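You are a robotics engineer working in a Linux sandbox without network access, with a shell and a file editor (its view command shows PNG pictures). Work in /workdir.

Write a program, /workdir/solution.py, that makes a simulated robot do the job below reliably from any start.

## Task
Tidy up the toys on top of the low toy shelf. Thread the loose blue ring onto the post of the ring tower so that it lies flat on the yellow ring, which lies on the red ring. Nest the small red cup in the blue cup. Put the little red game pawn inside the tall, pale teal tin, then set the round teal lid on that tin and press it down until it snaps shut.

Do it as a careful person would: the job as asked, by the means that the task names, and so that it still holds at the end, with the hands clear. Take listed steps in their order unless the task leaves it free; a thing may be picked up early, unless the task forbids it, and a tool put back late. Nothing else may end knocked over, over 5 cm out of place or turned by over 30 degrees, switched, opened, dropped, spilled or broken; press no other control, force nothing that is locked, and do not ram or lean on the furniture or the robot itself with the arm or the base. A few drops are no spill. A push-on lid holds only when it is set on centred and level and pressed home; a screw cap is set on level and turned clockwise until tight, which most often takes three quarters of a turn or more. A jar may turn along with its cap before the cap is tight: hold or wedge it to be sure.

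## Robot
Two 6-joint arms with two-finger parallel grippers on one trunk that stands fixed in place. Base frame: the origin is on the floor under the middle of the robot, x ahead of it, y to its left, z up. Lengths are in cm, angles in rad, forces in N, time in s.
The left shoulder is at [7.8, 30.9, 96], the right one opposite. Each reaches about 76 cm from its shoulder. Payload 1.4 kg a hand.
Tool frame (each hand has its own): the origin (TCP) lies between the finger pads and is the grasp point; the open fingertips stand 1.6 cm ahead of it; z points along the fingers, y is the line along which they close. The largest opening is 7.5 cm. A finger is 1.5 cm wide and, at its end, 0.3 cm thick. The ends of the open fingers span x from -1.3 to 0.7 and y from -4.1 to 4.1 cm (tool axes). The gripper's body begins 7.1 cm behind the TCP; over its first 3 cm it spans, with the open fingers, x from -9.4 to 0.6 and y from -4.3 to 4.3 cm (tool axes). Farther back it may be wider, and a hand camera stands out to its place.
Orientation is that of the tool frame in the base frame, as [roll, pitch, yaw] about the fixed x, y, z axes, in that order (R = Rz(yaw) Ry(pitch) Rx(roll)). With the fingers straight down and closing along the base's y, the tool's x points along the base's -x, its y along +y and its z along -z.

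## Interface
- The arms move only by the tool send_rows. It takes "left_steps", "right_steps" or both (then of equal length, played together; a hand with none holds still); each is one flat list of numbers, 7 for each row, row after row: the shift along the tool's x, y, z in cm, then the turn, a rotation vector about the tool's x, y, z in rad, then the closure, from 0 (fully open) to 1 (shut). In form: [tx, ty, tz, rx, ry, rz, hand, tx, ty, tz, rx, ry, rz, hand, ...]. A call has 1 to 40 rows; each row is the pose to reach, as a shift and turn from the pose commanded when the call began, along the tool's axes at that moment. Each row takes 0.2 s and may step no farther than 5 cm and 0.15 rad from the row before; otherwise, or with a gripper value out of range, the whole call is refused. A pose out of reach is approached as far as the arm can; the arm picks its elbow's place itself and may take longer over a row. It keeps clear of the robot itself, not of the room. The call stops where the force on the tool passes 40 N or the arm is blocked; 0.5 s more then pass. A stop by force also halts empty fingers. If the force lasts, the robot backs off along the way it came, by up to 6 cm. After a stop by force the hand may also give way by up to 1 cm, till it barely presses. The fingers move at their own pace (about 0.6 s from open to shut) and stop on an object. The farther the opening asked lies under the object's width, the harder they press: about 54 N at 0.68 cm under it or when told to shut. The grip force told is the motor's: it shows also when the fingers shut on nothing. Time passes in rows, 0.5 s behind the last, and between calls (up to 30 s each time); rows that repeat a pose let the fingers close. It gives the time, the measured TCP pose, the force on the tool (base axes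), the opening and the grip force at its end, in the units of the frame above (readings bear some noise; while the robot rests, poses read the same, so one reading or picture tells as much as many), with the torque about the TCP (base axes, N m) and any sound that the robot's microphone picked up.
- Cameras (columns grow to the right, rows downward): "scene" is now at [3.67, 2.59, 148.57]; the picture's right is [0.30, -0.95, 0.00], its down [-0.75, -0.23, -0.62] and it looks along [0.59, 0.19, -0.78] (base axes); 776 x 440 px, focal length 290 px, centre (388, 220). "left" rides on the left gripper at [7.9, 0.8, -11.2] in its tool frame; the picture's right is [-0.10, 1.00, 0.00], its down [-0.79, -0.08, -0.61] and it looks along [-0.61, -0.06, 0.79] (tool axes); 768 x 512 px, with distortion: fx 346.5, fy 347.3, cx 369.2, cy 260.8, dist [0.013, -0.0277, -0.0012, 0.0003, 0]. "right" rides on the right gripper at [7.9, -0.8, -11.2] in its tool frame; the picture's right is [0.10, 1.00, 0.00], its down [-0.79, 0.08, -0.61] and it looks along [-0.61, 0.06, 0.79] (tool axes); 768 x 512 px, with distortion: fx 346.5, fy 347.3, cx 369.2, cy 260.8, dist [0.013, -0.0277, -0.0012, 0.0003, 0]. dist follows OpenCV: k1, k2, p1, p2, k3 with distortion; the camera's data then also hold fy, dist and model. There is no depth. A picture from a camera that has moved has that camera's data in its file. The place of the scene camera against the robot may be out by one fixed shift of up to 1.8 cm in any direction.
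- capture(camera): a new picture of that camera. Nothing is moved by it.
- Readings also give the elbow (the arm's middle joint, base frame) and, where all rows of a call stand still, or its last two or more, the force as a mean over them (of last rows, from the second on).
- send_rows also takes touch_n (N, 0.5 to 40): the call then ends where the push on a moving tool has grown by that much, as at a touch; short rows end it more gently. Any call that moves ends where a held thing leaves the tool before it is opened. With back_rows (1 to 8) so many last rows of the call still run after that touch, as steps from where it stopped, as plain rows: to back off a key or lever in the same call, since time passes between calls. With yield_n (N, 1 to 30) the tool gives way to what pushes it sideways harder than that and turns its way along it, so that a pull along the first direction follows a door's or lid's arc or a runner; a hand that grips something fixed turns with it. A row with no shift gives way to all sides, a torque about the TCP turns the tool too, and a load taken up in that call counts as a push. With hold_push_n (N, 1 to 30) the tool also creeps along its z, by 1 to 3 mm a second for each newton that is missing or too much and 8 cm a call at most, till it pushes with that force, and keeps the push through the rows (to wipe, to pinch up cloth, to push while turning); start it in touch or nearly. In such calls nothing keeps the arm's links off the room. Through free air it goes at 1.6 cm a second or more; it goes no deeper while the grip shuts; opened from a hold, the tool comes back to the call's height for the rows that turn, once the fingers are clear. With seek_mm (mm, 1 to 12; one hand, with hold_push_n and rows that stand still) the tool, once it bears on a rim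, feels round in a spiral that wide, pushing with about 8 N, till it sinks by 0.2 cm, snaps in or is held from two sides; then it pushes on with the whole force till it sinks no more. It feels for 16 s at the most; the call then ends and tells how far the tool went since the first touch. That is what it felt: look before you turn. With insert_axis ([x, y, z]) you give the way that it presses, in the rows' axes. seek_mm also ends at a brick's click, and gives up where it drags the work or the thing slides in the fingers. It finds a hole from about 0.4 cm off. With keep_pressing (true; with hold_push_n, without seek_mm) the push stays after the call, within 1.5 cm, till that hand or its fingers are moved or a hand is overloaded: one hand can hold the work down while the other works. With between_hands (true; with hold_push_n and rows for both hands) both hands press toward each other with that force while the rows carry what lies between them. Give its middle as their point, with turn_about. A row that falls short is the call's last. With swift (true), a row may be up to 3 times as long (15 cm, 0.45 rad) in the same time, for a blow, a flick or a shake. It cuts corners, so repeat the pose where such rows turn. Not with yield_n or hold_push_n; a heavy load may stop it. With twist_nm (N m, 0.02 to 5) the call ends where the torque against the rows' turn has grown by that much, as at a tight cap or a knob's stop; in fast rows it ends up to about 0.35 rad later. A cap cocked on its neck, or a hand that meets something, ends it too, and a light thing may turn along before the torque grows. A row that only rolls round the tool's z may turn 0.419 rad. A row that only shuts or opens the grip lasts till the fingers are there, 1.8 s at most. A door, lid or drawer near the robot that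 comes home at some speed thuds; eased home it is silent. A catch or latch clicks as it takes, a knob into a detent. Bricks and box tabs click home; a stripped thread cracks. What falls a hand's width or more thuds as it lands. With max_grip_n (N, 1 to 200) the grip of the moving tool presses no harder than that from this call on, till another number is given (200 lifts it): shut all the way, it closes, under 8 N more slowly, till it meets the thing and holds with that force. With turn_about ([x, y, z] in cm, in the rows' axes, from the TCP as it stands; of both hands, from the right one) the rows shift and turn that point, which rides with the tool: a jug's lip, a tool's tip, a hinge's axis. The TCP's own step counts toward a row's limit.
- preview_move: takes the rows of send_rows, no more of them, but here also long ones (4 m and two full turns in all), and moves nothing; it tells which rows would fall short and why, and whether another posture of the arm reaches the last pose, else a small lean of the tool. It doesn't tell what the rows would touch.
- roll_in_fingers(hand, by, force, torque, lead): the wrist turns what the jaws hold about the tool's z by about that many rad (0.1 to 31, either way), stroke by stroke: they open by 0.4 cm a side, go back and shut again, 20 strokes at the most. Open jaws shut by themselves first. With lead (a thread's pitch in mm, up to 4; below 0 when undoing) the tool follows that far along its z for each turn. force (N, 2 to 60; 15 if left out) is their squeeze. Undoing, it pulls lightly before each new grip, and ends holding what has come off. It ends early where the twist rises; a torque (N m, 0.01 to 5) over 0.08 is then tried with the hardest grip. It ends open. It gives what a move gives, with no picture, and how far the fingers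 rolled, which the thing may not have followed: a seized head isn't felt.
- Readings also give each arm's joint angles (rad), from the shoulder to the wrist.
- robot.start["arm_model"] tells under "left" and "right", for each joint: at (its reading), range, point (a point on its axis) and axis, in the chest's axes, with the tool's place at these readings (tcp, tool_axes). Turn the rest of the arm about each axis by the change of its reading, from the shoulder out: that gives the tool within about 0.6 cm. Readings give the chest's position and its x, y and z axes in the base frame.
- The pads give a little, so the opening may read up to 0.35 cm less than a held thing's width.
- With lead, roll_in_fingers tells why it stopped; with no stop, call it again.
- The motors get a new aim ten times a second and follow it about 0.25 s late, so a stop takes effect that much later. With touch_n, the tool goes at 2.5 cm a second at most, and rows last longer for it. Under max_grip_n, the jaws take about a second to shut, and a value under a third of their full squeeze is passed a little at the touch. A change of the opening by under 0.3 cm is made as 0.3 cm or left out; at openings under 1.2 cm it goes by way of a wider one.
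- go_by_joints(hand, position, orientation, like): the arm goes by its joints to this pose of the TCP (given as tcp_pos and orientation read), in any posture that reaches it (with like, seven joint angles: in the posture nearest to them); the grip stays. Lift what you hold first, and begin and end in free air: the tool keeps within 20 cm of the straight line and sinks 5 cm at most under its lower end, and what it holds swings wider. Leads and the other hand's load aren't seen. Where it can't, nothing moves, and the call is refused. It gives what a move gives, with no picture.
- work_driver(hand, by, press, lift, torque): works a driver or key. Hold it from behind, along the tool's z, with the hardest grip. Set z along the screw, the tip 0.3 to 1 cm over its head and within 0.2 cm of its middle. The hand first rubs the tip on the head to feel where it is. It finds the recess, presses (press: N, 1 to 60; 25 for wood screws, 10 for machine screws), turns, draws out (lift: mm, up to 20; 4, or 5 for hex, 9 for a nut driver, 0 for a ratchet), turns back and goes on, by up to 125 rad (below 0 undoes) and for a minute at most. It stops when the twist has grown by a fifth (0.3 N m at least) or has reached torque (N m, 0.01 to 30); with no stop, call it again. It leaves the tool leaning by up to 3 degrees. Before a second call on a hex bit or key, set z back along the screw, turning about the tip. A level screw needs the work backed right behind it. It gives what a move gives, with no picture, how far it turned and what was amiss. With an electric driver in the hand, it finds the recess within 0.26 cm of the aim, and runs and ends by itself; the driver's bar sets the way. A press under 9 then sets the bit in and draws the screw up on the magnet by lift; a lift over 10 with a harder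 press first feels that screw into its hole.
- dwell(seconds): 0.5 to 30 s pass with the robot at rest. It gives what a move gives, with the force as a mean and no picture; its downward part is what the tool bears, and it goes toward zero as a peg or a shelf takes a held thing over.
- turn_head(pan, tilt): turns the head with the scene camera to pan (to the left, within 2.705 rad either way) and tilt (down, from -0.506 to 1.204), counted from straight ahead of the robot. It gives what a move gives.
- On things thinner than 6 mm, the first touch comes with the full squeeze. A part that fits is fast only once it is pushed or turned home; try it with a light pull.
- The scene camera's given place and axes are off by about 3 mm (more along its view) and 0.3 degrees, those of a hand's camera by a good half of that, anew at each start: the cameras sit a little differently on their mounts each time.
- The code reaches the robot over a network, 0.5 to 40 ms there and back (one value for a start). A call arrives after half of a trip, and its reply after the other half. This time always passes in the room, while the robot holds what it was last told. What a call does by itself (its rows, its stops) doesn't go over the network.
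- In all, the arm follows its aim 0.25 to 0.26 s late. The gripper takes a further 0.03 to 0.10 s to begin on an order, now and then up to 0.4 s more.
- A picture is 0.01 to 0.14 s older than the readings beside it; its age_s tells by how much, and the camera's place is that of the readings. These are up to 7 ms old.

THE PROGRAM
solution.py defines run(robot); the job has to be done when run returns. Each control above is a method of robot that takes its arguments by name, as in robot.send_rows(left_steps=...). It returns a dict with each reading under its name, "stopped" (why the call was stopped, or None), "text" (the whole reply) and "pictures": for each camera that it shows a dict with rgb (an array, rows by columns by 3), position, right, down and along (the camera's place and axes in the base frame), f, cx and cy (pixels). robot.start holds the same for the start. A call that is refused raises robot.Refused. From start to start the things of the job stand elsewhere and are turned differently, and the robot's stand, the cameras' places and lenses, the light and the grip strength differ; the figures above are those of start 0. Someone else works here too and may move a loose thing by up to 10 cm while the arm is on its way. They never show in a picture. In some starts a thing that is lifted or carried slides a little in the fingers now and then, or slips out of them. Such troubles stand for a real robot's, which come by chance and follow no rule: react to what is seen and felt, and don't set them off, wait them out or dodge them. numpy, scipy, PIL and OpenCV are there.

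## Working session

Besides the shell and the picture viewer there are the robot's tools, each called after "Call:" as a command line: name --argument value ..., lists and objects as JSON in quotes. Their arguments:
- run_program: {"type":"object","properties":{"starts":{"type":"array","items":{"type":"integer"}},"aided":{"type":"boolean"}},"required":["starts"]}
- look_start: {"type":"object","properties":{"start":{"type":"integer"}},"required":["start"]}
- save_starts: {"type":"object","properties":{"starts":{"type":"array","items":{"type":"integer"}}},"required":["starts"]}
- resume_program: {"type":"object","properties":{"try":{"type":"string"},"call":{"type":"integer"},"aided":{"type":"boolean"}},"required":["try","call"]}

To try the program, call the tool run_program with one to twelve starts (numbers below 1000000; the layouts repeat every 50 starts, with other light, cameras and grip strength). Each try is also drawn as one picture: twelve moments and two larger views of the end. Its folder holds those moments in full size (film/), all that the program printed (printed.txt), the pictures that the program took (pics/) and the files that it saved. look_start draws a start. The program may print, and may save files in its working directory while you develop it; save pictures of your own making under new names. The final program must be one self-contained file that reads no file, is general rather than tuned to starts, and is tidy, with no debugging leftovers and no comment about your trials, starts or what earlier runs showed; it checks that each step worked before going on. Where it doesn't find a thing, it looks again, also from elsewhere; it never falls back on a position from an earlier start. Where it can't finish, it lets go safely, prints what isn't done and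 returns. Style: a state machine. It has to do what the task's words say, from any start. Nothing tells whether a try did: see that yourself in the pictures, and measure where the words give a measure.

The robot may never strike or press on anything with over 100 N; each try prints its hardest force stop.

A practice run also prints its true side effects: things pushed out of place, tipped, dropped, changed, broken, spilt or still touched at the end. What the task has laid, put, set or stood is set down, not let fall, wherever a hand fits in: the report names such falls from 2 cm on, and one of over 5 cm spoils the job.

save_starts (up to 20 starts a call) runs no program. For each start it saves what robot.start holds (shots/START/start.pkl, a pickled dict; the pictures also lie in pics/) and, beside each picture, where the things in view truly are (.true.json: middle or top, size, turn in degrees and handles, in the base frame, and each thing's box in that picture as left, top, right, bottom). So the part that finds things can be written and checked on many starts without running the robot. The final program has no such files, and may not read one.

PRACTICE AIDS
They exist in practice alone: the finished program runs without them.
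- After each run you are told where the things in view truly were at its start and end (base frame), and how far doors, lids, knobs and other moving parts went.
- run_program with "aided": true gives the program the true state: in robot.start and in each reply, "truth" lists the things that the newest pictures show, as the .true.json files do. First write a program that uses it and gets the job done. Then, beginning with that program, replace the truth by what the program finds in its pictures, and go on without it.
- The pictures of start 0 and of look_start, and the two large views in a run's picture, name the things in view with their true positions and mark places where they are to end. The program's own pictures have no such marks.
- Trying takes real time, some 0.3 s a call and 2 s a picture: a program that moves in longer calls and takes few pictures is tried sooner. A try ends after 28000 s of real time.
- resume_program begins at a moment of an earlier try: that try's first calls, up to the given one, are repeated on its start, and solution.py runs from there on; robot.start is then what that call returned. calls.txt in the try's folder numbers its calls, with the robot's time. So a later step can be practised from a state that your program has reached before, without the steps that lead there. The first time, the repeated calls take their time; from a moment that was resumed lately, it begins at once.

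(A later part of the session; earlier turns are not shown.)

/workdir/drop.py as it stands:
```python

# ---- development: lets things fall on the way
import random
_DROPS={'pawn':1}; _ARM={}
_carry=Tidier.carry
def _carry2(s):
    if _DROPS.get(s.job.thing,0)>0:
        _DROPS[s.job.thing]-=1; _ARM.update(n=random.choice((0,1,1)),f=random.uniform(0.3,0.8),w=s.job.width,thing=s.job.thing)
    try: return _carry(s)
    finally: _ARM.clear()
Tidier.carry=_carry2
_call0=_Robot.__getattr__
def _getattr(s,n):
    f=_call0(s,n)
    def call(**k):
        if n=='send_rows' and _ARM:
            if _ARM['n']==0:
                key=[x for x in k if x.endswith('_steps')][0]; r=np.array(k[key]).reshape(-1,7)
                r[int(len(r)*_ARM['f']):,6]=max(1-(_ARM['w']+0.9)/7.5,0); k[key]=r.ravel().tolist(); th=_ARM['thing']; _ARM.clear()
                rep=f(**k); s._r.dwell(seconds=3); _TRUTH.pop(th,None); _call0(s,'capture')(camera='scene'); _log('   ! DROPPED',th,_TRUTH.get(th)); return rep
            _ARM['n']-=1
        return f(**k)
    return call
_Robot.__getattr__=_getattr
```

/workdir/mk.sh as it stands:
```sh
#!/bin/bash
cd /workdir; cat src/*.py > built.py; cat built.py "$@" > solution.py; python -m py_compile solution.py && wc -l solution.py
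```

```bash
cd /workdir && cat ov.py; sed -n '/DROPPED/,$p' runs/025_start7/log.txt | cut -c1-190 | head -60
```

```text
from dev import *
import sys
def load(run,i):
    d=pickle.load(open(glob.glob(f'runs/{run}*/data.pkl')[0],'rb'))[i]
    pic=dict(d['pic']); pic['rgb']=cv2.imdecode(pic['rgb'],1); v=View(pic); v.pose=d['cam']; v.image=v.image*d['gain']
    things=[Thing(n,p,[Part(*x) for x in parts]) for n,p,parts in d['things']]
    for p in gripper_pieces(d['opening']): v.paint(v.blind,carry(d['tool'],p),6)
    return d,v,things
if __name__=='__main__':
    ims=[]
    for i in map(int,sys.argv[2:]):
        d,v,things=load(sys.argv[1],i); im=draw(v,things,scale=1); ims.append(im[:400,60:700].copy())
    mont(ims,2 if len(ims)<5 else 3,'v/ov.png',1.2 if len(ims)<5 else 0.95,labels=sys.argv[2:])
 189.8    ! DROPPED pawn [ 38.3 -28.5  68.4 112. ]
 189.8     swing right [ 44.14 -27.72  90.21] miss [-0.19 -0.01 -0.12] w 2.3
 189.8 CARRY -> the fingers do not hold the pawn (opening 2.3 cm)
 189.8   stance merit 2.5 head 19 height 6.1
 195.9     fingers (2.4,) 2.3 0.1
 195.9 RECOVER -> State.SURVEY
 199.8     swing right [ 21.73 -40.42 104.14] miss [-0.18 -0.06 -0.06] w 2.3
 200.8   head plant[53.9, 52.0] tin[61.6, -11.1] tower[55.1, 17.7] blue cup[44.2, -7.3] lid[58.3, -26.4] pawn[40.9, -27.9]T101
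 200.8 SURVEY -> State.CHOOSE
 200.8 CHOOSE -> State.INSPECT
 205.3     swing right [ 35.01 -28.27  90.06] miss [ 0.06 -0.04  0.01] w 2.3
 205.3   look 37 right d [ 0.11  0.01 -0.02] [ 0.2  0.1 -0.1] tin:32/35 tower:105/125 blue cup:39/65 lid:19/20 pawn:36/43
 205.3        rel [-20.37 -16.85   1.34] lean [-56.3   1.3] T101  grip [-2.17 -0.15 19.53] true [-22.5 -16.8  -1.6 112. ]
 205.3 INSPECT -> State.PLAN
 205.3 PLAN -> State.REACH
 205.3   plan pawn right tilt 16 head 359 merit 5.0
 208.0     fingers (3.8,) 3.78 0.2
 209.4     swing right [ 36.34 -27.78  87.54] miss [-0.01  0.02 -0.17] w 3.78
 209.4   look 38 right d [-0.03 -0.01  0.02] [-0.1 -0.  -0.1] tin:36/46 tower:59/71 blue cup:46/75 lid:39/41 pawn:42/48
 209.4        rel [-20.38 -16.83   1.34] lean [-56.2   1.7] T101  grip [-0.19 -0.05 16.93] true [-22.5 -16.8  -1.6 112. ]
 211.3     swing right [ 36.29 -27.85  78.88] miss [-0.04 -0.04  0.08] w 3.78
 211.3   look 39 right d [-0.07  0.06  0.09] [-0.   0.   0.1] tin:16/19 tower:24/25 blue cup:56/88 lid:40/42 pawn:47/53
 211.3        rel [-20.45 -16.86   1.34] lean [-56.3   1.6] T101  grip [-2.58 -0.07  8.69] true [-22.5 -16.8  -1.6 112. ]
 213.6     slide miss [-0.17  0.03  0.01] [0.1 0.  0. ] F [-1.6, 0.4, 1.9] w 3.78
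 213.6   look 40 right d [-0.01  0.04 -0.13] [-0.  -0.   0.1] tin:4/5 tower:4/5 blue cup:66/100 lid:19/20 pawn:50/62
 213.6        rel [-20.5  -16.84   1.35] lean [-56.3   1.3] T101  grip [-3.29 -0.07  4.25] true [-22.5 -16.8  -1.6 112. ]
 215.5     slide miss [0.09 0.16 0.04] [0.  0.1 0.3] F [-2.8, 1.3, 2.3] w 3.78
 215.5   look 41 right d [ 0.09 -0.02 -0.02] [ 0.1 -0.   0. ] tin:9/14 blue cup:53/78 pawn:51/68
 215.5        rel [-20.65 -16.77   1.35] lean [-56.3   1.4] T101  grip [-3.21 -0.1   1.47] true [-22.5 -16.8  -1.6 112. ]
 217.4     slide miss [-0.16 -0.14 -0.24] [-0.2  0.4 -0.1] F [1.6, 0.7, -1.5] w 3.78
 219.1     slide miss [ 0.19 -0.13  0.07] [-0.2 -0.1 -0. ] F [-2.3, 0.1, 1.5] w 3.78
 219.1   look 42 right d [-0.    0.02 -0.03] [ 0.1 -0.1  0. ] tin:11/19 blue cup:52/76 pawn:49/68
 219.1        rel [-20.64 -16.73   1.35] lean [-56.3   1.1] T101  grip [-3.33  0.1   1.55] true [-22.5 -16.8  -1.6 112. ]
 219.1 REACH -> State.GRASP
 222.2     fingers (0, 20) 0.0 11.0
 222.2 GRASP -> the fingers do not hold the pawn (opening 0.0 cm)
 224.9     fingers (2.4,) 2.42 0.1
 226.8     slide miss [-0.35  0.01 -0.22] [-0.   0.6  0.1] F [2.5, -0.4, -2.1] w 2.42
 226.8 RECOVER -> State.SURVEY
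 228.8     swing right [ 36.73 -27.87  87.6 ] miss [-0.1  -0.01 -0.09] w 2.42
 232.3     swing right [ 21.88 -40.31 104.09] miss [-0.08 -0.04 -0.08] w 2.42
 233.3   head plant[53.9, 52.0] tin[61.5, -11.1] tower[55.1, 17.6] blue cup[44.1, -7.3] lid[58.2, -26.4] pawn[40.9, -27.9]T101
 233.3 SURVEY -> State.CHOOSE
 233.3 CHOOSE -> State.INSPECT
 237.0     swing right [ 34.97 -28.06  90.05] miss [0.02 0.09 0.01] w 2.42
 237.0   look 43 right d [ 0.11 -0.25 -0.08] [-0.  -0.1  0. ] tin:30/32 tower:106/125 blue cup:42/65 lid:21/22 pawn:34/42
 237.0        rel [-20.94 -16.44   1.35] lean [-55.9  -6.5] T101  grip [-1.72  0.3  19.39] true [-23.  -16.5  -2.  117. ]
 237.0 INSPECT -> State.PLAN
 237.0 PLAN -> State.REACH
 237.0   plan pawn right tilt 16 head 7 merit 5.0
 239.9     fingers (3.8,) 3.78 0.1
 241.3     swing right [ 35.8  -28.05  87.57] miss [-0.08  0.07 -0.1 ] w 3.78
 241.3   look 44 right d [ 0.05 -0.02  0.09] [ 0.1  0.  -0.1] tin:17/18 tower:107/126 blue cup:41/67 lid:36/38 pawn:38/47
 241.3        rel [-20.91 -16.43   1.35] lean [-55.8  -7.1] T101  grip [-0.22 -0.04 17.01] true [-23.  -16.5  -2.  117. ]
 243.2     swing right [ 35.91 -28.06  78.85] miss [-0.03 -0.02 -0.03] w 3.78
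 243.2   look 45 right d [-0.03  0.02  0.08] [-0.2  0.2  0. ] tower:99/115 blue cup:51/79 lid:38/42 pawn:45/55
 243.2        rel [-21.03 -16.45   1.35] lean [-55.8  -7.6] T101  grip [-2.43 -0.06  8.56] true [-23.  -16.5  -2.  117. ]
 245.5     slide miss [-0.19  0.03 -0.08] [-0.1  0.3 -0. ] F [-1.0, 1.1, 1.1] w 3.78
 245.5   look 46 right d [0.01 0.06 0.  ] [ 0.  -0.   0.1] tower:66/81 blue cup:60/87 lid:17/19 pawn:47/62
 245.5        rel [-21.13 -16.48   1.35] lean [-55.8  -7.6] T101  grip [-3.24 -0.06  4.24] true [-23.  -16.5  -2.  117. ]
```

```bash
cd /workdir && for d in runs/01[5-9]* runs/02*; do if [ -f $d/log.txt ]; then grep -v DROPPED $d/log.txt | grep -E "left the tool|plan (ring|red|pawn|lid)" | awk -v d=$d '/plan/{th=$3} /! send_rows/{print d, th, $1, $5,$6,$7}' ; fi; done; ls runs | wc -l; ls runs | cut -d_ -f1 | uniq -c | tr '\n' ' '
```

```text
runs/016_start17 red 53.0 in row 6
runs/019_start0 ring 55.7 in row 8
runs/019_start0 red 145.8 in row 6
runs/023_start0 red 105.0 in row 8
runs/023_start39 ring 54.2 in row 9
runs/024_start1 red 149.7 in row 5
runs/025_start2 ring 52.8 in row 9
84
      1 002       1 004       1 005       1 006      12 007       1 008       1 009       1 010       2 011       2 012       4 013       6 014       2 015       6 016       6 017       1 018       2 019       1 020       1 021       6 022      12 023       6 024       8 025 
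```

```bash
cd /workdir && python ov.py 025_start7 37 39 41 42
```

```text
(no output)
```

View /workdir/v/ov.png

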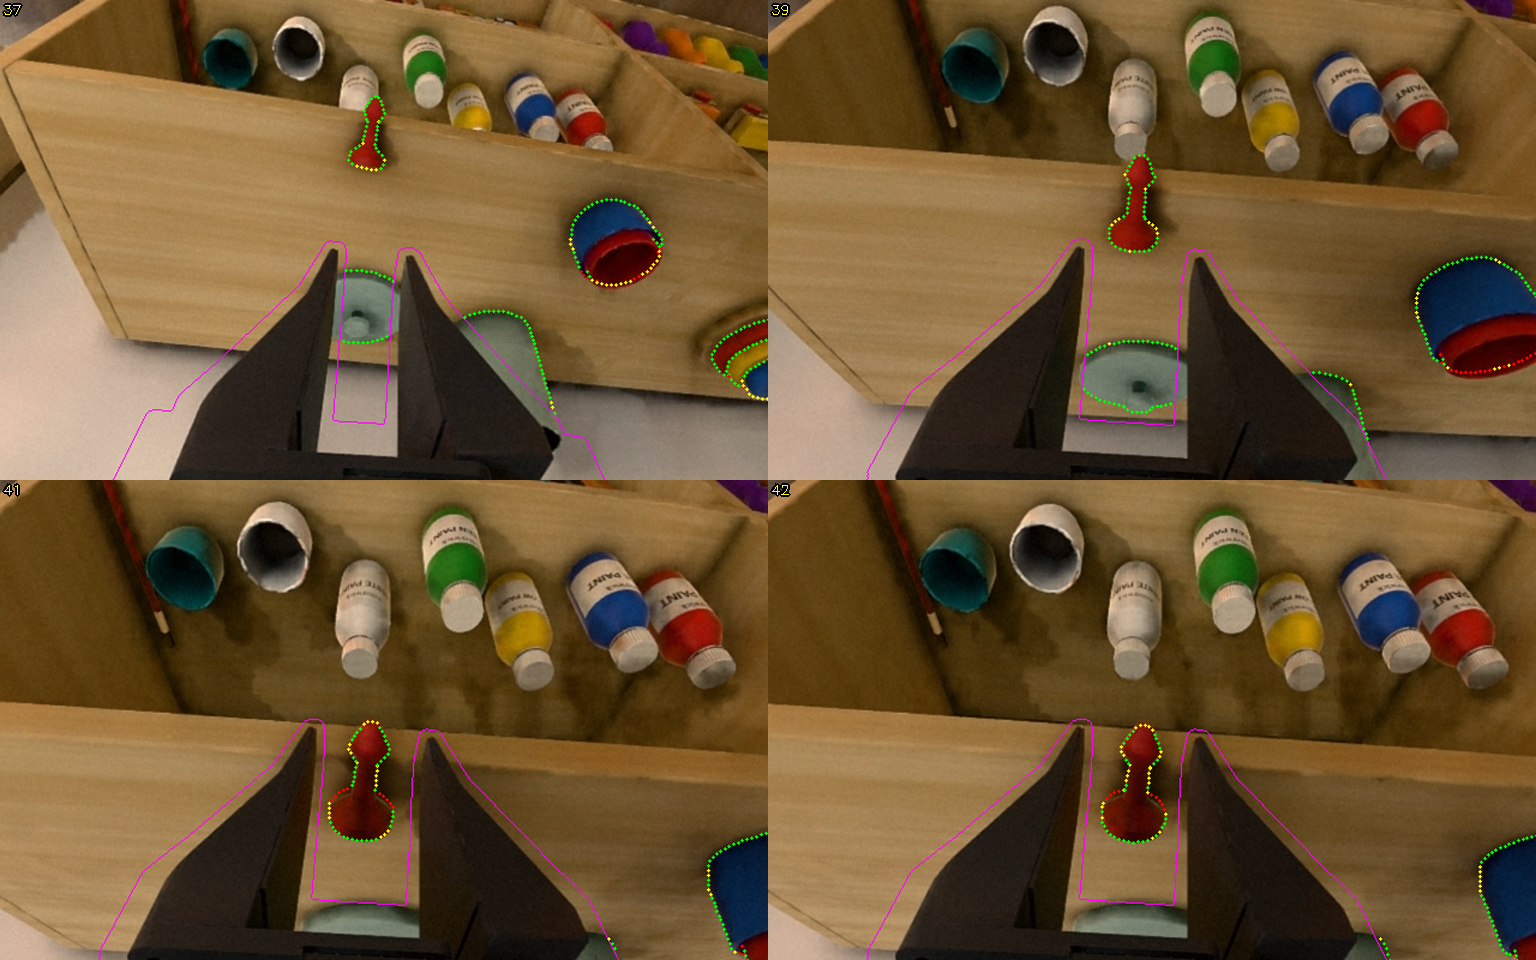

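```bash
cd /workdir && sed -i "s/^_DROPS=.*; _ARM/_DROPS={'ring':1,'red cup':1,'lid':1}; _ARM/" drop.py && ./mk.sh hooks.py drop.py
```

```text
1803 solution.py
```

Call:
run_program --starts '[3,5,8,12,16,18,21,22]' --aided true

```text
start 3: the program ran to its end; ended at 571 s after 329 calls; force stops 0; side effects: stacking cup n1 tipped; tower ring was dropped, not set down; stacking cup n1 was dropped, not set down; picture: runs/026_start3/film.png
truly, at the start (base frame, cm): tower ring middle [45.7, 18.8, 70.9], turned -92.0 degrees; tower ring middle [55.8, 22.0, 74.3], turned -180.0 degrees; stacking cup middle [63.8, 6.1, 72.0], turned 57.0 degrees; stacking cup top [49.5, -9.9, 70.5], turned -129.0 degrees; game pawn middle [40.8, -9.5, 72.1], turned 77.0 degrees; tea caddy middle [61.3, -5.1, 76.4], turned -87.0 degrees; stacking cup middle [49.5, -9.9, 72.1], turned -129.0 degrees; tower ring middle [55.8, 22.0, 72.5], turned -180.0 degrees; ring tower middle [55.8, 22.0, 76.0], turned -180.0 degrees
truly, at the end (base frame, cm): tower ring middle [50.4, 19.4, 73.2], turned -58.0 degrees; tower ring middle [55.8, 22.0, 74.3], turned -180.0 degrees; stacking cup middle [53.1, -1.6, 72.3], turned -11.0 degrees; stacking cup top [48.3, -10.9, 70.5], turned -123.0 degrees; game pawn middle [63.9, -3.5, 72.5], turned 71.0 degrees; tea caddy middle [61.3, -5.0, 76.4], turned -88.0 degrees; leafy plant middle [50.3, 54.8, 85.2], turned 180.0 degrees
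CARRY: the fingers do not hold the ring (opening 7.33 cm)
SEARCH: not to be found: ring
SEARCH: not to be found: ring
SEARCH: not to be found: ring
CARRY: the fingers do not hold the red cup (opening 6.01 cm)
PLAN: no hand can get at the red cup
PLAN: no hand can get at the red cup
PLAN: no hand can get at the red cup
PLAN: no hand can get at the red cup
PLAN: no hand can get at the red cup
PLAN: no hand can get at the red cup
PLAN: no hand can get at the red cup
PLAN: no hand can get at the red cup
CARRY: the fingers do not hold the lid (opening 3.33 cm)
NOT done: thread the blue ring onto the post
NOT done: nest the red cup in the blue cup
Done: put the pawn in the tin
Done: press the lid onto the tin

start 5: the program ran to its end; ended at 478 s after 273 calls; force stops 0; side effects: tower ring was dropped, not set down; tea caddy lid was dropped, not set down; stacking cup n1 was dropped, not set down; picture: runs/026_start5/film.png
truly, at the start (base frame, cm): tower ring middle [57.5, 9.1, 70.9], turned 16.0 degrees; tower ring middle [61.7, 22.0, 74.3], turned 180.0 degrees; stacking cup middle [67.5, 4.4, 72.0], turned 69.0 degrees; stacking cup top [45.4, 5.5, 70.5], turned -92.0 degrees; game pawn middle [47.1, -16.5, 72.1], turned 76.0 degrees; tea caddy middle [62.7, -7.8, 76.4], turned -140.0 degrees; leafy plant middle [55.3, 54.8, 85.2], turned 180.0 degrees; stacking cup middle [45.4, 5.5, 72.1], turned -92.0 degrees
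truly, at the end (base frame, cm): tower ring middle [59.9, 15.6, 72.9], turned 10.0 degrees; tower ring middle [61.7, 22.0, 74.3], turned 180.0 degrees; stacking cup middle [45.4, 5.5, 73.1], turned 58.0 degrees; stacking cup top [45.4, 5.5, 70.5], turned -92.0 degrees; game pawn middle [65.8, -6.6, 72.5], turned 80.0 degrees; tea caddy middle [62.7, -7.7, 76.4], turned -140.0 degrees
CARRY: the fingers do not hold the ring (opening 7.3 cm)
SEARCH: not to be found: ring
SEARCH: not to be found: ring
SEARCH: not to be found: ring
CARRY: the fingers do not hold the red cup (opening 6.0 cm)
CARRY: the fingers do not hold the lid (opening 3.42 cm)
NOT done: thread the blue ring onto the post
Done: nest the red cup in the blue cup
Done: put the pawn in the tin
Done: press the lid onto the tin

start 8: the program ran to its end; ended at 337 s after 212 calls; force stops 0; side effects: tea caddy lid was dropped, not set down; tower ring was dropped, not set down; stacking cup n1 was dropped, not set down; picture: runs/026_start8/film.png
truly, at the start (base frame, cm): tower ring middle [39.1, 22.0, 70.9], turned -60.0 degrees; tower ring middle [50.7, 22.0, 74.3], turned 180.0 degrees; stacking cup middle [51.8, 7.6, 72.0], turned 157.0 degrees; stacking cup top [40.6, -14.8, 70.5], turned 38.0 degrees; game pawn middle [38.6, -25.3, 72.1], turned 27.0 degrees; tea caddy middle [58.4, -3.8, 76.4], turned -102.0 degrees; stacking cup middle [40.6, -14.8, 72.1], turned 38.0 degrees; tower ring middle [50.7, 22.0, 72.5], turned 180.0 degrees; ring tower middle [50.7, 22.0, 76.0], turned 180.0 degrees; tea caddy lid middle [53.7, -22.0, 71.7], turned 180.0 degrees
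truly, at the end (base frame, cm): tower ring middle [50.5, 22.1, 76.1], turned -102.0 degrees; tower ring middle [50.7, 22.0, 74.3], turned 180.0 degrees; stacking cup middle [40.4, -14.7, 73.3], turned 131.0 degrees; stacking cup top [40.4, -14.7, 70.5], turned 38.0 degrees; game pawn middle [61.7, -2.8, 72.5], turned 34.0 degrees; tea caddy middle [58.6, -3.5, 76.4], turned -103.0 degrees; leafy plant middle [45.3, 54.8, 85.2], turned 180.0 degrees
CARRY: the fingers do not hold the ring (opening 7.3 cm)
CARRY: the fingers do not hold the red cup (opening 5.99 cm)
CARRY: the fingers do not hold the lid (opening 3.33 cm)
Done: thread the blue ring onto the post
Done: nest the red cup in the blue cup
Done: put the pawn in the tin
Done: press the lid onto the tin

start 12: the program ran to its end; ended at 345 s after 222 calls; force stops 0; side effects: tea caddy lid was dropped, not set down; tower ring was dropped, not set down; picture: runs/026_start12/film.png
truly, at the start (base frame, cm): tower ring middle [43.4, 16.6, 70.9], turned 16.0 degrees; tower ring middle [56.2, 27.0, 74.3], turned -180.0 degrees; stacking cup middle [65.3, 13.9, 72.0], turned 162.0 degrees; stacking cup top [44.9, 5.3, 70.5], turned 130.0 degrees; game pawn middle [44.4, -11.3, 72.1], turned -132.0 degrees; tea caddy middle [63.4, 1.5, 76.4], turned 99.0 degrees; leafy plant middle [50.3, 59.8, 85.2], turned 180.0 degrees; stacking cup middle [44.9, 5.3, 72.1], turned 130.0 degrees
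truly, at the end (base frame, cm): tower ring middle [56.2, 27.1, 76.1], turned 20.0 degrees; tower ring middle [56.2, 27.0, 74.3], turned 180.0 degrees; stacking cup middle [44.9, 5.3, 73.3], turned 150.0 degrees; tea caddy middle [63.7, 1.7, 76.4], turned 99.0 degrees
CARRY: the fingers do not hold the ring (opening 7.26 cm)
CARRY: the fingers do not hold the red cup (opening 5.99 cm)
CARRY: the fingers do not hold the lid (opening 3.41 cm)
Done: thread the blue ring onto the post
Done: nest the red cup in the blue cup
Done: put the pawn in the tin
Done: press the lid onto the tin

start 16: the program ran to its end; ended at 470 s after 274 calls; force stops 0; side effects: tower ring was dropped, not set down; picture: runs/026_start16/film.png
truly, at the start (base frame, cm): tower ring middle [36.4, 3.7, 70.9], turned -106.0 degrees; tower ring middle [48.0, 14.8, 74.3], turned 180.0 degrees; stacking cup middle [59.2, 1.7, 72.0], turned -164.0 degrees; stacking cup top [43.3, -5.7, 70.5], turned -160.0 degrees; game pawn middle [45.2, -20.1, 72.1], turned 122.0 degrees; tea caddy middle [55.3, -11.3, 76.4], turned -64.0 degrees; stacking cup middle [43.3, -5.7, 72.1], turned -160.0 degrees; tower ring middle [48.0, 14.8, 72.5], turned 180.0 degrees; ring tower middle [48.0, 14.8, 76.0], turned 180.0 degrees; tea caddy lid middle [51.0, -29.2, 71.7], turned 180.0 degrees
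truly, at the end (base frame, cm): tower ring middle [44.7, 9.7, 73.2], turned -80.0 degrees; tower ring middle [48.0, 14.8, 74.3], turned -180.0 degrees; stacking cup middle [43.5, -5.7, 73.2], turned -177.0 degrees; stacking cup top [43.5, -5.7, 70.5], turned -160.0 degrees; game pawn middle [55.9, -11.2, 72.5], turned 129.0 degrees; tea caddy middle [55.3, -11.3, 76.4], turned -63.0 degrees; leafy plant middle [45.3, 49.8, 85.2], turned 180.0 degrees
CARRY: the fingers do not hold the ring (opening 7.26 cm)
SEARCH: not to be found: ring
SEARCH: not to be found: ring
SEARCH: not to be found: ring
CARRY: the fingers do not hold the red cup (opening 6.05 cm)
CARRY: the fingers do not hold the lid (opening 3.4 cm)
NOT done: thread the blue ring onto the post
Done: nest the red cup in the blue cup
Done: put the pawn in the tin
Done: press the lid onto the tin

start 18: the program ran to its end; ended at 544 s after 299 calls; force stops 0; side effects: tower ring on the floor; tower ring was dropped, not set down; tea caddy lid was dropped, not set down; stacking cup n1 was dropped, not set down; picture: runs/026_start18/film.png
truly, at the start (base frame, cm): tower ring middle [41.2, 4.5, 70.9], turned -166.0 degrees; tower ring middle [55.5, 17.0, 74.3], turned 180.0 degrees; stacking cup middle [60.1, -1.6, 72.0], turned -143.0 degrees; stacking cup top [46.6, -8.5, 70.5], turned 152.0 degrees; game pawn middle [44.3, -20.1, 72.1], turned 14.0 degrees; tea caddy middle [58.5, -13.1, 76.4], turned 69.0 degrees; stacking cup middle [46.6, -8.5, 72.1], turned 152.0 degrees; tower ring middle [55.5, 17.0, 72.5], turned 180.0 degrees; ring tower middle [55.5, 17.0, 76.0], turned 180.0 degrees; tea caddy lid middle [58.5, -27.0, 71.7], turned 180.0 degrees
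truly, at the end (base frame, cm): tower ring middle [55.5, 17.0, 74.3], turned 180.0 degrees; stacking cup middle [45.6, -9.3, 73.3], turned -159.0 degrees; stacking cup top [45.6, -9.3, 70.5], turned 157.0 degrees; game pawn middle [60.3, -12.5, 72.5], turned 16.0 degrees; tea caddy middle [58.6, -13.1, 76.4], turned 68.0 degrees; leafy plant middle [50.3, 49.8, 85.2], turned 180.0 degrees
CARRY: the fingers do not hold the ring (opening 7.29 cm)
SEARCH: not to be found: ring
SEARCH: not to be found: ring
SEARCH: not to be found: ring
CARRY: the fingers do not hold the red cup (opening 6.01 cm)
CARRY: the fingers do not hold the lid (opening 3.43 cm)
NOT done: thread the blue ring onto the post
Done: nest the red cup in the blue cup
Done: put the pawn in the tin
Done: press the lid onto the tin

start 21: the program ran to its end; ended at 385 s after 242 calls; force stops 0; side effects: tower ring was dropped, not set down; stacking cup n1 was dropped, not set down; picture: runs/026_start21/film.png
truly, at the start (base frame, cm): tower ring middle [37.4, 12.0, 70.9], turned 86.0 degrees; tower ring middle [51.2, 22.0, 74.3], turned 180.0 degrees; stacking cup middle [53.1, 6.8, 72.0], turned 8.0 degrees; stacking cup top [43.9, -10.7, 70.5], turned 29.0 degrees; game pawn middle [43.5, -18.3, 72.1], turned 112.0 degrees; tea caddy middle [57.1, -6.0, 76.4], turned 13.0 degrees; stacking cup middle [43.9, -10.7, 72.1], turned 29.0 degrees; tea caddy lid middle [54.2, -22.0, 71.7], turned 180.0 degrees; tower ring middle [51.2, 22.0, 72.5], turned 180.0 degrees; ring tower middle [51.2, 22.0, 76.0], turned 180.0 degrees
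truly, at the end (base frame, cm): tower ring middle [51.1, 22.0, 76.1], turned 93.0 degrees; tower ring middle [51.2, 22.0, 74.3], turned 180.0 degrees; stacking cup middle [43.9, -10.7, 73.2], turned -22.0 degrees; stacking cup top [43.9, -10.7, 70.5], turned 29.0 degrees; game pawn middle [60.0, -4.8, 72.5], turned 119.0 degrees; tea caddy middle [57.3, -5.9, 76.4], turned 13.0 degrees; leafy plant middle [45.3, 54.8, 85.2], turned 180.0 degrees
CARRY: the fingers do not hold the ring (opening 7.27 cm)
CARRY: the fingers do not hold the red cup (opening 6.02 cm)
CARRY: the lid does not show where it should be
CARRY: the fingers do not hold the lid (opening 3.43 cm)
Done: thread the blue ring onto the post
Done: nest the red cup in the blue cup
Done: put the pawn in the tin
Done: press the lid onto the tin

start 22: the program ran to its end; ended at 333 s after 205 calls; force stops 0; side effects: tea caddy lid was dropped, not set down; stacking cup n1 was dropped, not set down; picture: runs/026_start22/film.png
truly, at the start (base frame, cm): tower ring middle [37.9, 11.9, 70.9], turned 70.0 degrees; tower ring middle [48.0, 24.8, 74.3], turned -180.0 degrees; stacking cup middle [49.1, 11.0, 72.0], turned 129.0 degrees; stacking cup top [44.8, -6.7, 70.5], turned -138.0 degrees; game pawn middle [34.3, 2.0, 72.1], turned -120.0 degrees; tea caddy middle [56.4, -3.8, 76.4], turned 98.0 degrees; stacking cup middle [44.8, -6.7, 72.1], turned -138.0 degrees; tower ring middle [48.0, 24.8, 72.5], turned -180.0 degrees; ring tower middle [48.0, 24.8, 76.0], turned -180.0 degrees; tea caddy lid middle [51.0, -19.2, 71.7], turned -180.0 degrees
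truly, at the end (base frame, cm): tower ring middle [47.7, 24.9, 76.1], turned 95.0 degrees; tower ring middle [48.0, 24.8, 74.3], turned -180.0 degrees; stacking cup middle [44.8, -6.7, 73.2], turned 103.0 degrees; stacking cup top [44.8, -6.7, 70.5], turned -138.0 degrees; tea caddy middle [56.6, -3.7, 76.4], turned 100.0 degrees; leafy plant middle [45.3, 59.8, 85.2], turned 180.0 degrees; tower ring middle [48.0, 24.8, 72.5], turned -180.0 degrees; ring tower middle [48.0, 24.8, 76.0], turned -180.0 degrees
CARRY: the fingers do not hold the ring (opening 7.26 cm)
CARRY: the fingers do not hold the red cup (opening 6.0 cm)
CARRY: the fingers do not hold the lid (opening 3.4 cm)
Done: thread the blue ring onto the post
Done: nest the red cup in the blue cup
Done: put the pawn in the tin
Done: press the lid onto the tin
```

```bash
cd /workdir && python summ.py 026
```

```text
026_start3 done 2 looks 66 [ring l34] !57.9 DROPPED ring [50.5 19.5 68.8 68. ] <57.9 CARRY -> the fingers do not hold the ring (opening 7.33 cm)> <105.4 SEARCH -> not to be found: ring> <163.9 SEARCH -> not to be found: ring> <206.4 SEARCH -> not to be found: ring> [red l54] !241.7    'thud'} !241.7 DROPPED red cup [53.1 -1.6 68.8 87. ] <241.7 CARRY -> the fingers do not hold the red cup (opening 6.01 cm)> [red l38] ~268.8REACH ~271.2INSPE <271.2 PLAN -> no hand can get at the red cup> ~289.7INSPE <289.7 PLAN -> no hand can get at the red cup> ~308.2INSPE <308.2 PLAN -> no hand can get at the red cup> ~326.7INSPE <326.7 PLAN -> no hand can get at the red cup> ~345.1INSPE <345.1 PLAN -> no hand can get at the red cup> ~363.5INSPE <363.5 PLAN -> no hand can get at the red cup> ~382.1INSPE <382.1 PLAN -> no hand can get at the red cup> ~400.6INSPE <400.6 PLAN -> no hand can get at the red cup> [pawn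 r22] [lid r46] !489.3 DROPPED lid [ 48.5 -20.4  70.    0. ] <489.3 CARRY -> the fingers do not hold the lid (opening 3.33 cm)> [lid r46] ~544.1LIFT_ !551.4    'snap'} 
      END ring at [50.4 19.4 68.8 68. ] | red cup at [53.1 -1.6 68.8 87. ] | pawn 3.0 z0.4 t0 | lid unseen 
026_start5 done 3 looks 66 [ring l38] !55.1    'thud'} !55.1 DROPPED ring [59.9 15.6 69.1 47. ] <55.1 CARRY -> the fingers do not hold the ring (opening 7.3 cm)> <114.8 SEARCH -> not to be found: ring> <174.6 SEARCH -> not to be found: ring> <234.4 SEARCH -> not to be found: ring> [red l54] !266.9    'thud'} !266.9 DROPPED red cup [58.9  9.2 70.   0. ] <266.9 CARRY -> the fingers do not hold the red cup (opening 6.0 cm)> [red l34] [pawn r22] [lid r46] !412.4 DROPPED lid [ 61.3 -38.   70.    0. ] <412.4 CARRY -> the fingers do not hold the lid (opening 3.42 cm)> [lid r46] !460.4    'snap'} 
      END ring at [59.9 15.6 69.1 47. ] | red cup at [45.4  5.5 71.1  0. ] | pawn 3.3 z0.4 t0 | lid unseen 
026_start8 done 4 looks 63 [ring l34] !58.0    'thud'} !58.0 DROPPED ring [ 37.1  21.4  70.  180. ] <58.0 CARRY -> the fingers do not hold the ring (opening 7.3 cm)> [ring l34] [red l34] !146.2    'thud'} !146.2 DROPPED red cup [42.9 -6.6 70.   0. ] <146.2 CARRY -> the fingers do not hold the red cup (opening 5.99 cm)> [red r22] [pawn r22] [lid r46] !277.4 DROPPED lid [ 46.4 -26.2  70.    0. ] <277.4 CARRY -> the fingers do not hold the lid (opening 3.33 cm)> [lid r46] !322.5    'snap'} 
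      END ring at [ 50.5  22.1  75.2 180. ] | red cup at [ 40.4 -14.7  71.2   1. ] | pawn 3.2 z0.4 t0 | lid unseen 
026_start12 done 4 looks 67 [ring l34] !56.8    'thud'} !56.8 DROPPED ring [48.1 19.9 70.   0. ] <56.8 CARRY -> the fingers do not hold the ring (opening 7.26 cm)> [ring l34] [red l54] ~128.9REACH [red l26] ~134.8REACH [red l26] !154.9    'thud'} !154.9 DROPPED red cup [49.7 14.7 70.   0. ] <154.9 CARRY -> the fingers do not hold the red cup (opening 5.99 cm)> [red l22] [pawn l34] [lid r54] !286.6    'thud'} !286.6 DROPPED lid [ 57.7 -17.5  70.    0. ] <286.6 CARRY -> the fingers do not hold the lid (opening 3.41 cm)> [lid r50] !330.1    'snap'} 
      END ring at [56.2 27.1 75.2  0. ] | red cup at [44.9  5.3 71.3  0. ] | pawn unseen | lid unseen 
026_start16 done 3 looks 68 [ring l34] ~49.1REACH [ring l34] !70.0    'thud'} !70.0 DROPPED ring [44.7  9.7 69.1 59. ] <70.0 CARRY -> the fingers do not hold the ring (opening 7.26 cm)> <124.6 SEARCH -> not to be found: ring> <179.1 SEARCH -> not to be found: ring> <233.4 SEARCH -> not to be found: ring> [red l50] !265.9    'thud'} !265.9 DROPPED red cup [52.3  3.7 70.   0. ] <265.9 CARRY -> the fingers do not hold the red cup (opening 6.05 cm)> [red l26] [pawn r30] [lid r34] !409.6    'thud'} !409.6 DROPPED lid [ 50.3 -29.3  70.    0. ] <409.6 CARRY -> the fingers do not hold the lid (opening 3.4 cm)> [lid r34] !453.0    'snap'} 
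      END ring at [44.7  9.7 69.1 59. ] | red cup at [43.5 -5.7 71.2  0. ] | pawn 0.6 z0.4 t0 | lid unseen 
026_start18 done 3 looks 71 [ring l34] ~47.6REACH [ring l34] !66.3    'thud'} !66.3 DROPPED ring [-98.5  35.7  -1.2  90. ] <66.3 CARRY -> the fingers do not hold the ring (opening 7.29 cm)> <138.6 SEARCH -> not to be found: ring> <211.0 SEARCH -> not to be found: ring> <283.6 SEARCH -> not to be found: ring> [red l54] !323.4    'thud'} !323.4 DROPPED red cup [50.4 -5.1 70.   0. ] <323.4 CARRY -> the fingers do not hold the red cup (opening 6.01 cm)> [red r42] [pawn r30] [lid r34] !473.6    'thud'} !473.6 DROPPED lid [ 57.8 -23.8  70.    0. ] <473.6 CARRY -> the fingers do not hold the lid (opening 3.43 cm)> [lid r38] !526.6    'snap'} 
      END ring unseen | red cup at [45.6 -9.3 71.2  1. ] | pawn 1.8 z0.4 t0 | lid unseen 
026_start21 done 4 looks 72 [ring l34] !63.3    'thud'} !63.3 DROPPED ring [42.3 15.1 70.   0. ] <63.3 CARRY -> the fingers do not hold the ring (opening 7.27 cm)> [ring l34] [red l38] !147.9    'thud'} !147.9 DROPPED red cup [49.5  2.3 70.   0. ] <147.9 CARRY -> the fingers do not hold the red cup (opening 6.02 cm)> [red l30] <188.3 CARRY -> the lid does not show where it should be> ~202.2SET_D [red r22] [pawn r22] [lid r46] !328.0 DROPPED lid [ 53.2 -22.2  70.    0. ] <328.0 CARRY -> the fingers do not hold the lid (opening 3.43 cm)> [lid r46] !371.0    'snap'} 
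      END ring at [51.1 22.  75.2  0. ] | red cup at [ 43.9 -10.7  71.1   1. ] | pawn 2.9 z0.4 t0 | lid unseen 
026_start22 done 4 looks 60 [ring l34] !57.1    'thud'} !57.1 DROPPED ring [37.2 12.4 70.   0. ] <57.1 CARRY -> the fingers do not hold the ring (opening 7.26 cm)> [ring l34] [red r38] !138.8    'thud'} !138.8 DROPPED red cup [43.9  2.3 70.   0. ] <138.8 CARRY -> the fingers do not hold the red cup (opening 6.0 cm)> [red r26] [pawn r18] [lid r42] !271.3 DROPPED lid [ 47.7 -31.9  70.    0. ] <271.3 CARRY -> the fingers do not hold the lid (opening 3.4 cm)> [lid r42] !319.0    'snap'} 
      END ring 0.3 z5.2 t0 | red cup at [44.8 -6.7 71.1  0. ] | pawn unseen | lid unseen 
```

```bash
cd /workdir && for r in 016_start17 019_start0 023_start0 023_start39 024_start1 025_start2; do echo == $r; grep -B7 -A12 "! send_rows stopped in row.*left the tool" runs/$r/log.txt | grep -E "swing|slide|fingers|!|head|GRASP|CARRY|rel " | cut -c1-200; done
```

```text
== 016_start17
  45.3        rel [12.81 15.02  0.01] lean [-0.  0.] grip [1.69 0.06 4.12] true [12.8 14.8  0.   0. ]
  45.3 REACH -> State.GRASP
  47.9     fingers (0, 15) 4.91 13.2
  50.0     slide miss [-0.17  0.18 -0.38] [0.2 0.7 0.1] F [3.2, -1.1, -2.0] w 4.91
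  50.0        rel [11.74 15.32  3.48] lean [ 0.8 -0.3] grip [2.21 0.02 3.93] true [11.7 15.   3.4  1. ]
  50.0 GRASP -> State.CARRY
  53.0    ! send_rows stopped in row 6 (left hand): the held thing left the tool; the commanded pose is now the measured one {}
  53.7     swing left [55.66 14.65 85.75] miss [ 1.81 -0.5  -4.77] w 1.04
  53.7 CARRY -> the left arm was stopped: stopped in row 6 (left hand): the held thing left the tool; the commanded pose is now the measured one
  53.7   stance merit 3.8 head -38 height 1.7
  55.9     fingers (6.1,) 6.08 0.0
  57.6     slide miss [-0.12  0.04 -0.16] [0.1 0.2 0. ] F [-0.2, -0.6, -2.8] w 6.08
  63.1     swing left [ 22.15  40.81 104.24] miss [-0.21  0.03  0.16] w 6.08
  64.1   head {'plant': [55.9, 61.9, 70.0], 'ring': [44.0, 12.2, 70.0], 'tin': [64.3, 0.1, 70.0], 'tower': [57.4, 27.4, 70.0], 'pawn': [43.0, -15.3, 70.0], 'lid': [60.8, -16.4, 70.0], 'blue cup': [45.
  64.1   plan red cup left tilt 22 head -17 merit 7.5
  65.5     fingers (7.5,) 7.49 0.1
== 019_start0
  48.5        rel [-10.57  -4.83  -0.01] lean [ 0.1 -0.1] T0  grip [ 0.51 -0.13  1.98] true [-10.5  -4.8   0.    0. ]
  48.5 REACH -> State.GRASP
  50.2     fingers (0, 25) 6.24 26.4
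  52.4     slide miss [-0.16  0.07 -0.2 ] [0.2 0.4 0. ] F [4.1, -2.2, -2.9] w 6.21
  52.4        rel [-11.73  -4.26   3.51] lean [ 0.3 -0.1] T0  grip [0.93 0.02 2.03] true [-11.4  -4.3   3.4   1. ]
  52.4 GRASP -> State.CARRY
  55.7    ! send_rows stopped in row 8 (left hand): the held thing left the tool; the commanded pose is now the measured one {'heard': 'thud'}
  56.4     swing left [51.85 12.62 87.69] miss [ 0.05 -0.14 -0.5 ] w 0.96
  56.4 CARRY -> the left arm was stopped: stopped in row 8 (left hand): the held thing left the tool; the commanded pose is now the measured one
  56.4   stance merit 3.8 head -13 height 5.2
  59.4     fingers (7.5,) 7.5 0.0
  60.8     swing left [50.03 13.42 91.73] miss [-0.05  0.13  0.02] w 7.5
  66.1     swing left [ 22.78  41.24 108.92] miss [-0.16 -0.11  0.32] w 7.5
  67.6     swing left [ 21.84  40.69 104.53] miss [-0.02 -0.06  0.12] w 7.5
  68.6   head plant[59.3, 51.6] tin[69.7, -12.5] pawn[55.8, -30.3] tower[63.9, 16.9] lid[66.7, -27.3] blue cup[55.6, -8.9] red cup[70.0, -1.5] ring[53.5, 15.3]
 141.4        rel [-0.02  0.16 15.9 ] lean [ 0.4 -0.4] T1  grip [2.84 0.02 2.88] true [ 0.1  0.  15.7  1. ]
 143.4     swing left [54.78 -8.01 81.81] miss [-0.08  0.22 -0.33] w 5.04
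 143.4        rel [-0.17  0.25  7.78] lean [ 0.5 -0.5] T1  grip [2.83 0.01 2.9 ] true [0.  0.1 7.7 1. ]
 143.4 CARRY -> State.LOWER
 143.4   stance merit 3.8 head -38 height 1.9
 145.8    ! send_rows stopped in row 6 (left hand): the held thing left the tool; the commanded pose is now the measured one {}
 146.5     slide miss [ 0.16  0.17 -0.14] [-0.  -0.1  0.3] F [-0.8, 0.0, -0.5] w 2.22
 149.3     fingers (6.1,) 6.09 0.1
 150.4     slide miss [0. 0. 0.] [0. 0. 0.] F [0.5, -0.1, -0.7] w 6.09
 156.1     swing left [ 21.12  18.79 104.51] miss [-0.16  0.14  0.12] w 6.09
 160.6     swing left [ 22.32  40.73 104.1 ] miss [ 0.2  -0.03 -0.3 ] w 6.09
 161.6   head plant[59.3, 51.6] tin[69.7, -12.6] pawn[55.9, -30.3] tower[63.8, 17.0] lid[66.6, -27.1] red cup[55.9, -10.6]T87
 163.3   head plant[59.3, 51.6] tin[69.7, -12.6] pawn[55.9, -30.3] tower[63.8, 17.0] lid[66.6, -27.1] red cup[55.9, -10.6]T87
 164.9   head plant[59.3, 51.6] tin[69.7, -12.6] pawn[55.9, -30.3] tower[63.8, 17.0] lid[66.6, -27.1] red cup[55.9, -10.6]T87
== 023_start0
  99.9     slide miss [ 0.1  -0.04  0.22] [ 0.1  0.2 -0. ] F [12.8, -6.1, -4.8] w 5.07
  99.9        rel [12.93  8.25  3.63] lean [-0.  -0.1] T0  grip [ 2.84 -0.04  2.78] true [13.1  8.1  3.5  1. ]
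  99.9 GRASP -> State.CARRY
 102.7     swing left [61.77  2.82 89.71] miss [-0.   0.2 -0.2] w 5.07
 102.7        rel [ 6.83 11.35 15.89] lean [ 0.2 -0.3] T0  grip [ 2.83 -0.01  2.78] true [ 6.9 11.2 15.8  1. ]
 105.0    ! send_rows stopped in row 8 (left hand): the held thing left the tool; the commanded pose is now the measured one {'heard': 'thud'}
 105.7     swing left [56.44 -6.11 89.89] miss [ 1.5   2.36 -0.15] w 2.73
 105.7 CARRY -> the left arm was stopped: stopped in row 8 (left hand): the held thing left the tool; the commanded pose is now the measured one
 105.7   stance merit 3.8 head -38 height 2.0
 108.5     fingers (6.1,) 6.12 0.0
 109.6     slide miss [-0.01  0.    0.01] [0. 0. 0.] F [-3.9, 2.2, -0.3] w 6.12
 114.8     swing left [ 21.58  19.11 104.22] miss [-0.17  0.08 -0.08] w 6.12
 119.2     swing left [ 21.75  40.45 104.24] miss [-0.11 -0.17 -0.06] w 6.12
 120.2   head plant[59.3, 51.6] tin[69.9, -12.5] pawn[56.1, -30.3] tower[63.6, 17.0] blue cup[55.6, -8.9] lid[66.9, -27.1] red cup[60.8, -7.2]
== 023_start39
  47.9        rel [-13.48  -4.69   0.  ] lean [ 0. -0.] T0  grip [ 0.5  -0.04  2.01] true [-13.6  -4.6   0.    0. ]
  47.9 REACH -> State.GRASP
  49.5     fingers (0, 25) 6.3 26.2
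  51.6     slide miss [-0.13  0.09 -0.16] [0.1 0.4 0.1] F [3.4, -1.1, -2.1] w 6.3
  51.6        rel [-14.71  -4.45   3.75] lean [ 0.6 -0.4] T1  grip [0.85 0.02 1.88] true [-14.6  -4.4   3.7   0. ]
  51.6 GRASP -> State.CARRY
  54.2    ! send_rows stopped in row 9 (left hand): the held thing left the tool; the commanded pose is now the measured one {'heard': 'thud'}
  54.9     swing left [49.24 23.34 87.7 ] miss [-0.    0.01 -0.35] w 2.75
  54.9 CARRY -> the left arm was stopped: stopped in row 9 (left hand): the held thing left the tool; the commanded pose is now the measured one
  54.9   stance merit 3.7 head -2 height 5.2
  57.8     fingers (7.5,) 7.5 0.1
  62.5     swing left [ 22.1   41.16 104.02] miss [-0.07  0.03 -0.03] w 7.5
  63.5   head plant[60.9, 62.2] tin[68.6, -3.1] pawn[50.2, -13.8] tower[64.3, 27.7] red cup[70.2, 8.1] blue cup[56.7, 2.8] lid[67.0, -15.9] ring[48.1, 9.4]
  63.5   plan ring left tilt 34 head -26 merit 7.3
  64.8     fingers (7.5,) 7.5 0.1
== 024_start1
 141.8        rel [13.25  6.41  0.  ] lean [-0.  0.] T0  grip [ 1.66 -0.03  4.11] true [13.2  6.4  0.   0. ]
 141.8 REACH -> State.GRASP
 144.7     fingers (0, 15) 4.93 14.4
 146.8     slide miss [-0.2   0.12 -0.27] [0.4 0.7 0. ] F [3.8, -3.0, -2.8] w 4.93
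 146.8        rel [12.27  7.08  3.61] lean [ 0.8 -0.4] T1  grip [1.68 0.04 3.97] true [12.4  6.9  3.5  1. ]
 146.8 GRASP -> State.CARRY
 149.7    ! send_rows stopped in row 5 (left hand): the held thing left the tool; the commanded pose is now the measured one {}
 149.7    ! DROPPED red cup [47.4 -0.7 68.6 84. ]
 154.0     swing left [52.67  1.74 83.79] miss [ 2.3  -1.44 -6.53] w 0.0
 154.0 CARRY -> the left arm was stopped: stopped in row 5 (left hand): the held thing left the tool; the commanded pose is now the measured one
 154.0   stance merit 3.8 head -45 height 1.9
 156.9     fingers (6.1,) 6.12 0.0
 158.8     slide miss [-0.12  0.07 -0.24] [0.2 0.4 0. ] F [-0.7, 0.1, -1.4] w 6.12
 163.2     swing left [ 22.68  19.87 104.05] miss [-0.13  0.04  0.01] w 6.12
 167.3     swing left [ 22.35  39.47 104.  ] miss [ 0.04  0.04 -0.03] w 6.12
 168.3   head plant[54.4, 50.7] tower[57.7, 16.2] tin[64.7, -10.2] pawn[46.2, -14.0] lid[60.7, -27.5] blue cup[42.8, -6.7] red cup[48.2, -1.5]
== 025_start2
  46.0        rel [-15.41 -17.53  -0.  ] lean [ 0. -0.] T0  grip [ 0.52 -0.04  1.95] true [-15.3 -17.3   0.    0. ]
  46.0 REACH -> State.GRASP
  47.9     fingers (0, 25) 6.24 25.3
  50.0     slide miss [-0.08  0.17 -0.15] [0.3 0.3 0. ] F [1.8, -1.9, -2.2] w 6.24
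  50.0        rel [-16.14 -16.8    3.73] lean [ 0.4 -0.2] T0  grip [0.82 0.01 1.81] true [-16.1 -16.7   3.7   0. ]
  50.0 GRASP -> State.CARRY
  52.8    ! send_rows stopped in row 9 (left hand): the held thing left the tool; the commanded pose is now the measured one {'heard': 'thud'}
  53.5     swing left [42.4   5.27 87.58] miss [-0.03  0.08 -0.39] w 1.76
  53.5 CARRY -> the left arm was stopped: stopped in row 9 (left hand): the held thing left the tool; the commanded pose is now the measured one
  53.5   stance merit 3.6 head -9 height 5.2
  56.5     fingers (7.5,) 7.48 0.0
  62.5     swing left [ 21.92  40.34 104.19] miss [-0.06 -0.02  0.07] w 7.48
  63.5   head plant[54.8, 55.8] tin[60.4, -6.2] tower[58.9, 21.8] pawn[42.3, -18.5] lid[62.1, -22.5] blue cup[47.4, -6.2] red cup[63.0, 4.2] ring[47.8, 15.0]
  63.5   plan ring left tilt 34 head -20 merit 7.3
  64.9     fingers (7.5,) 7.48 0.1
```

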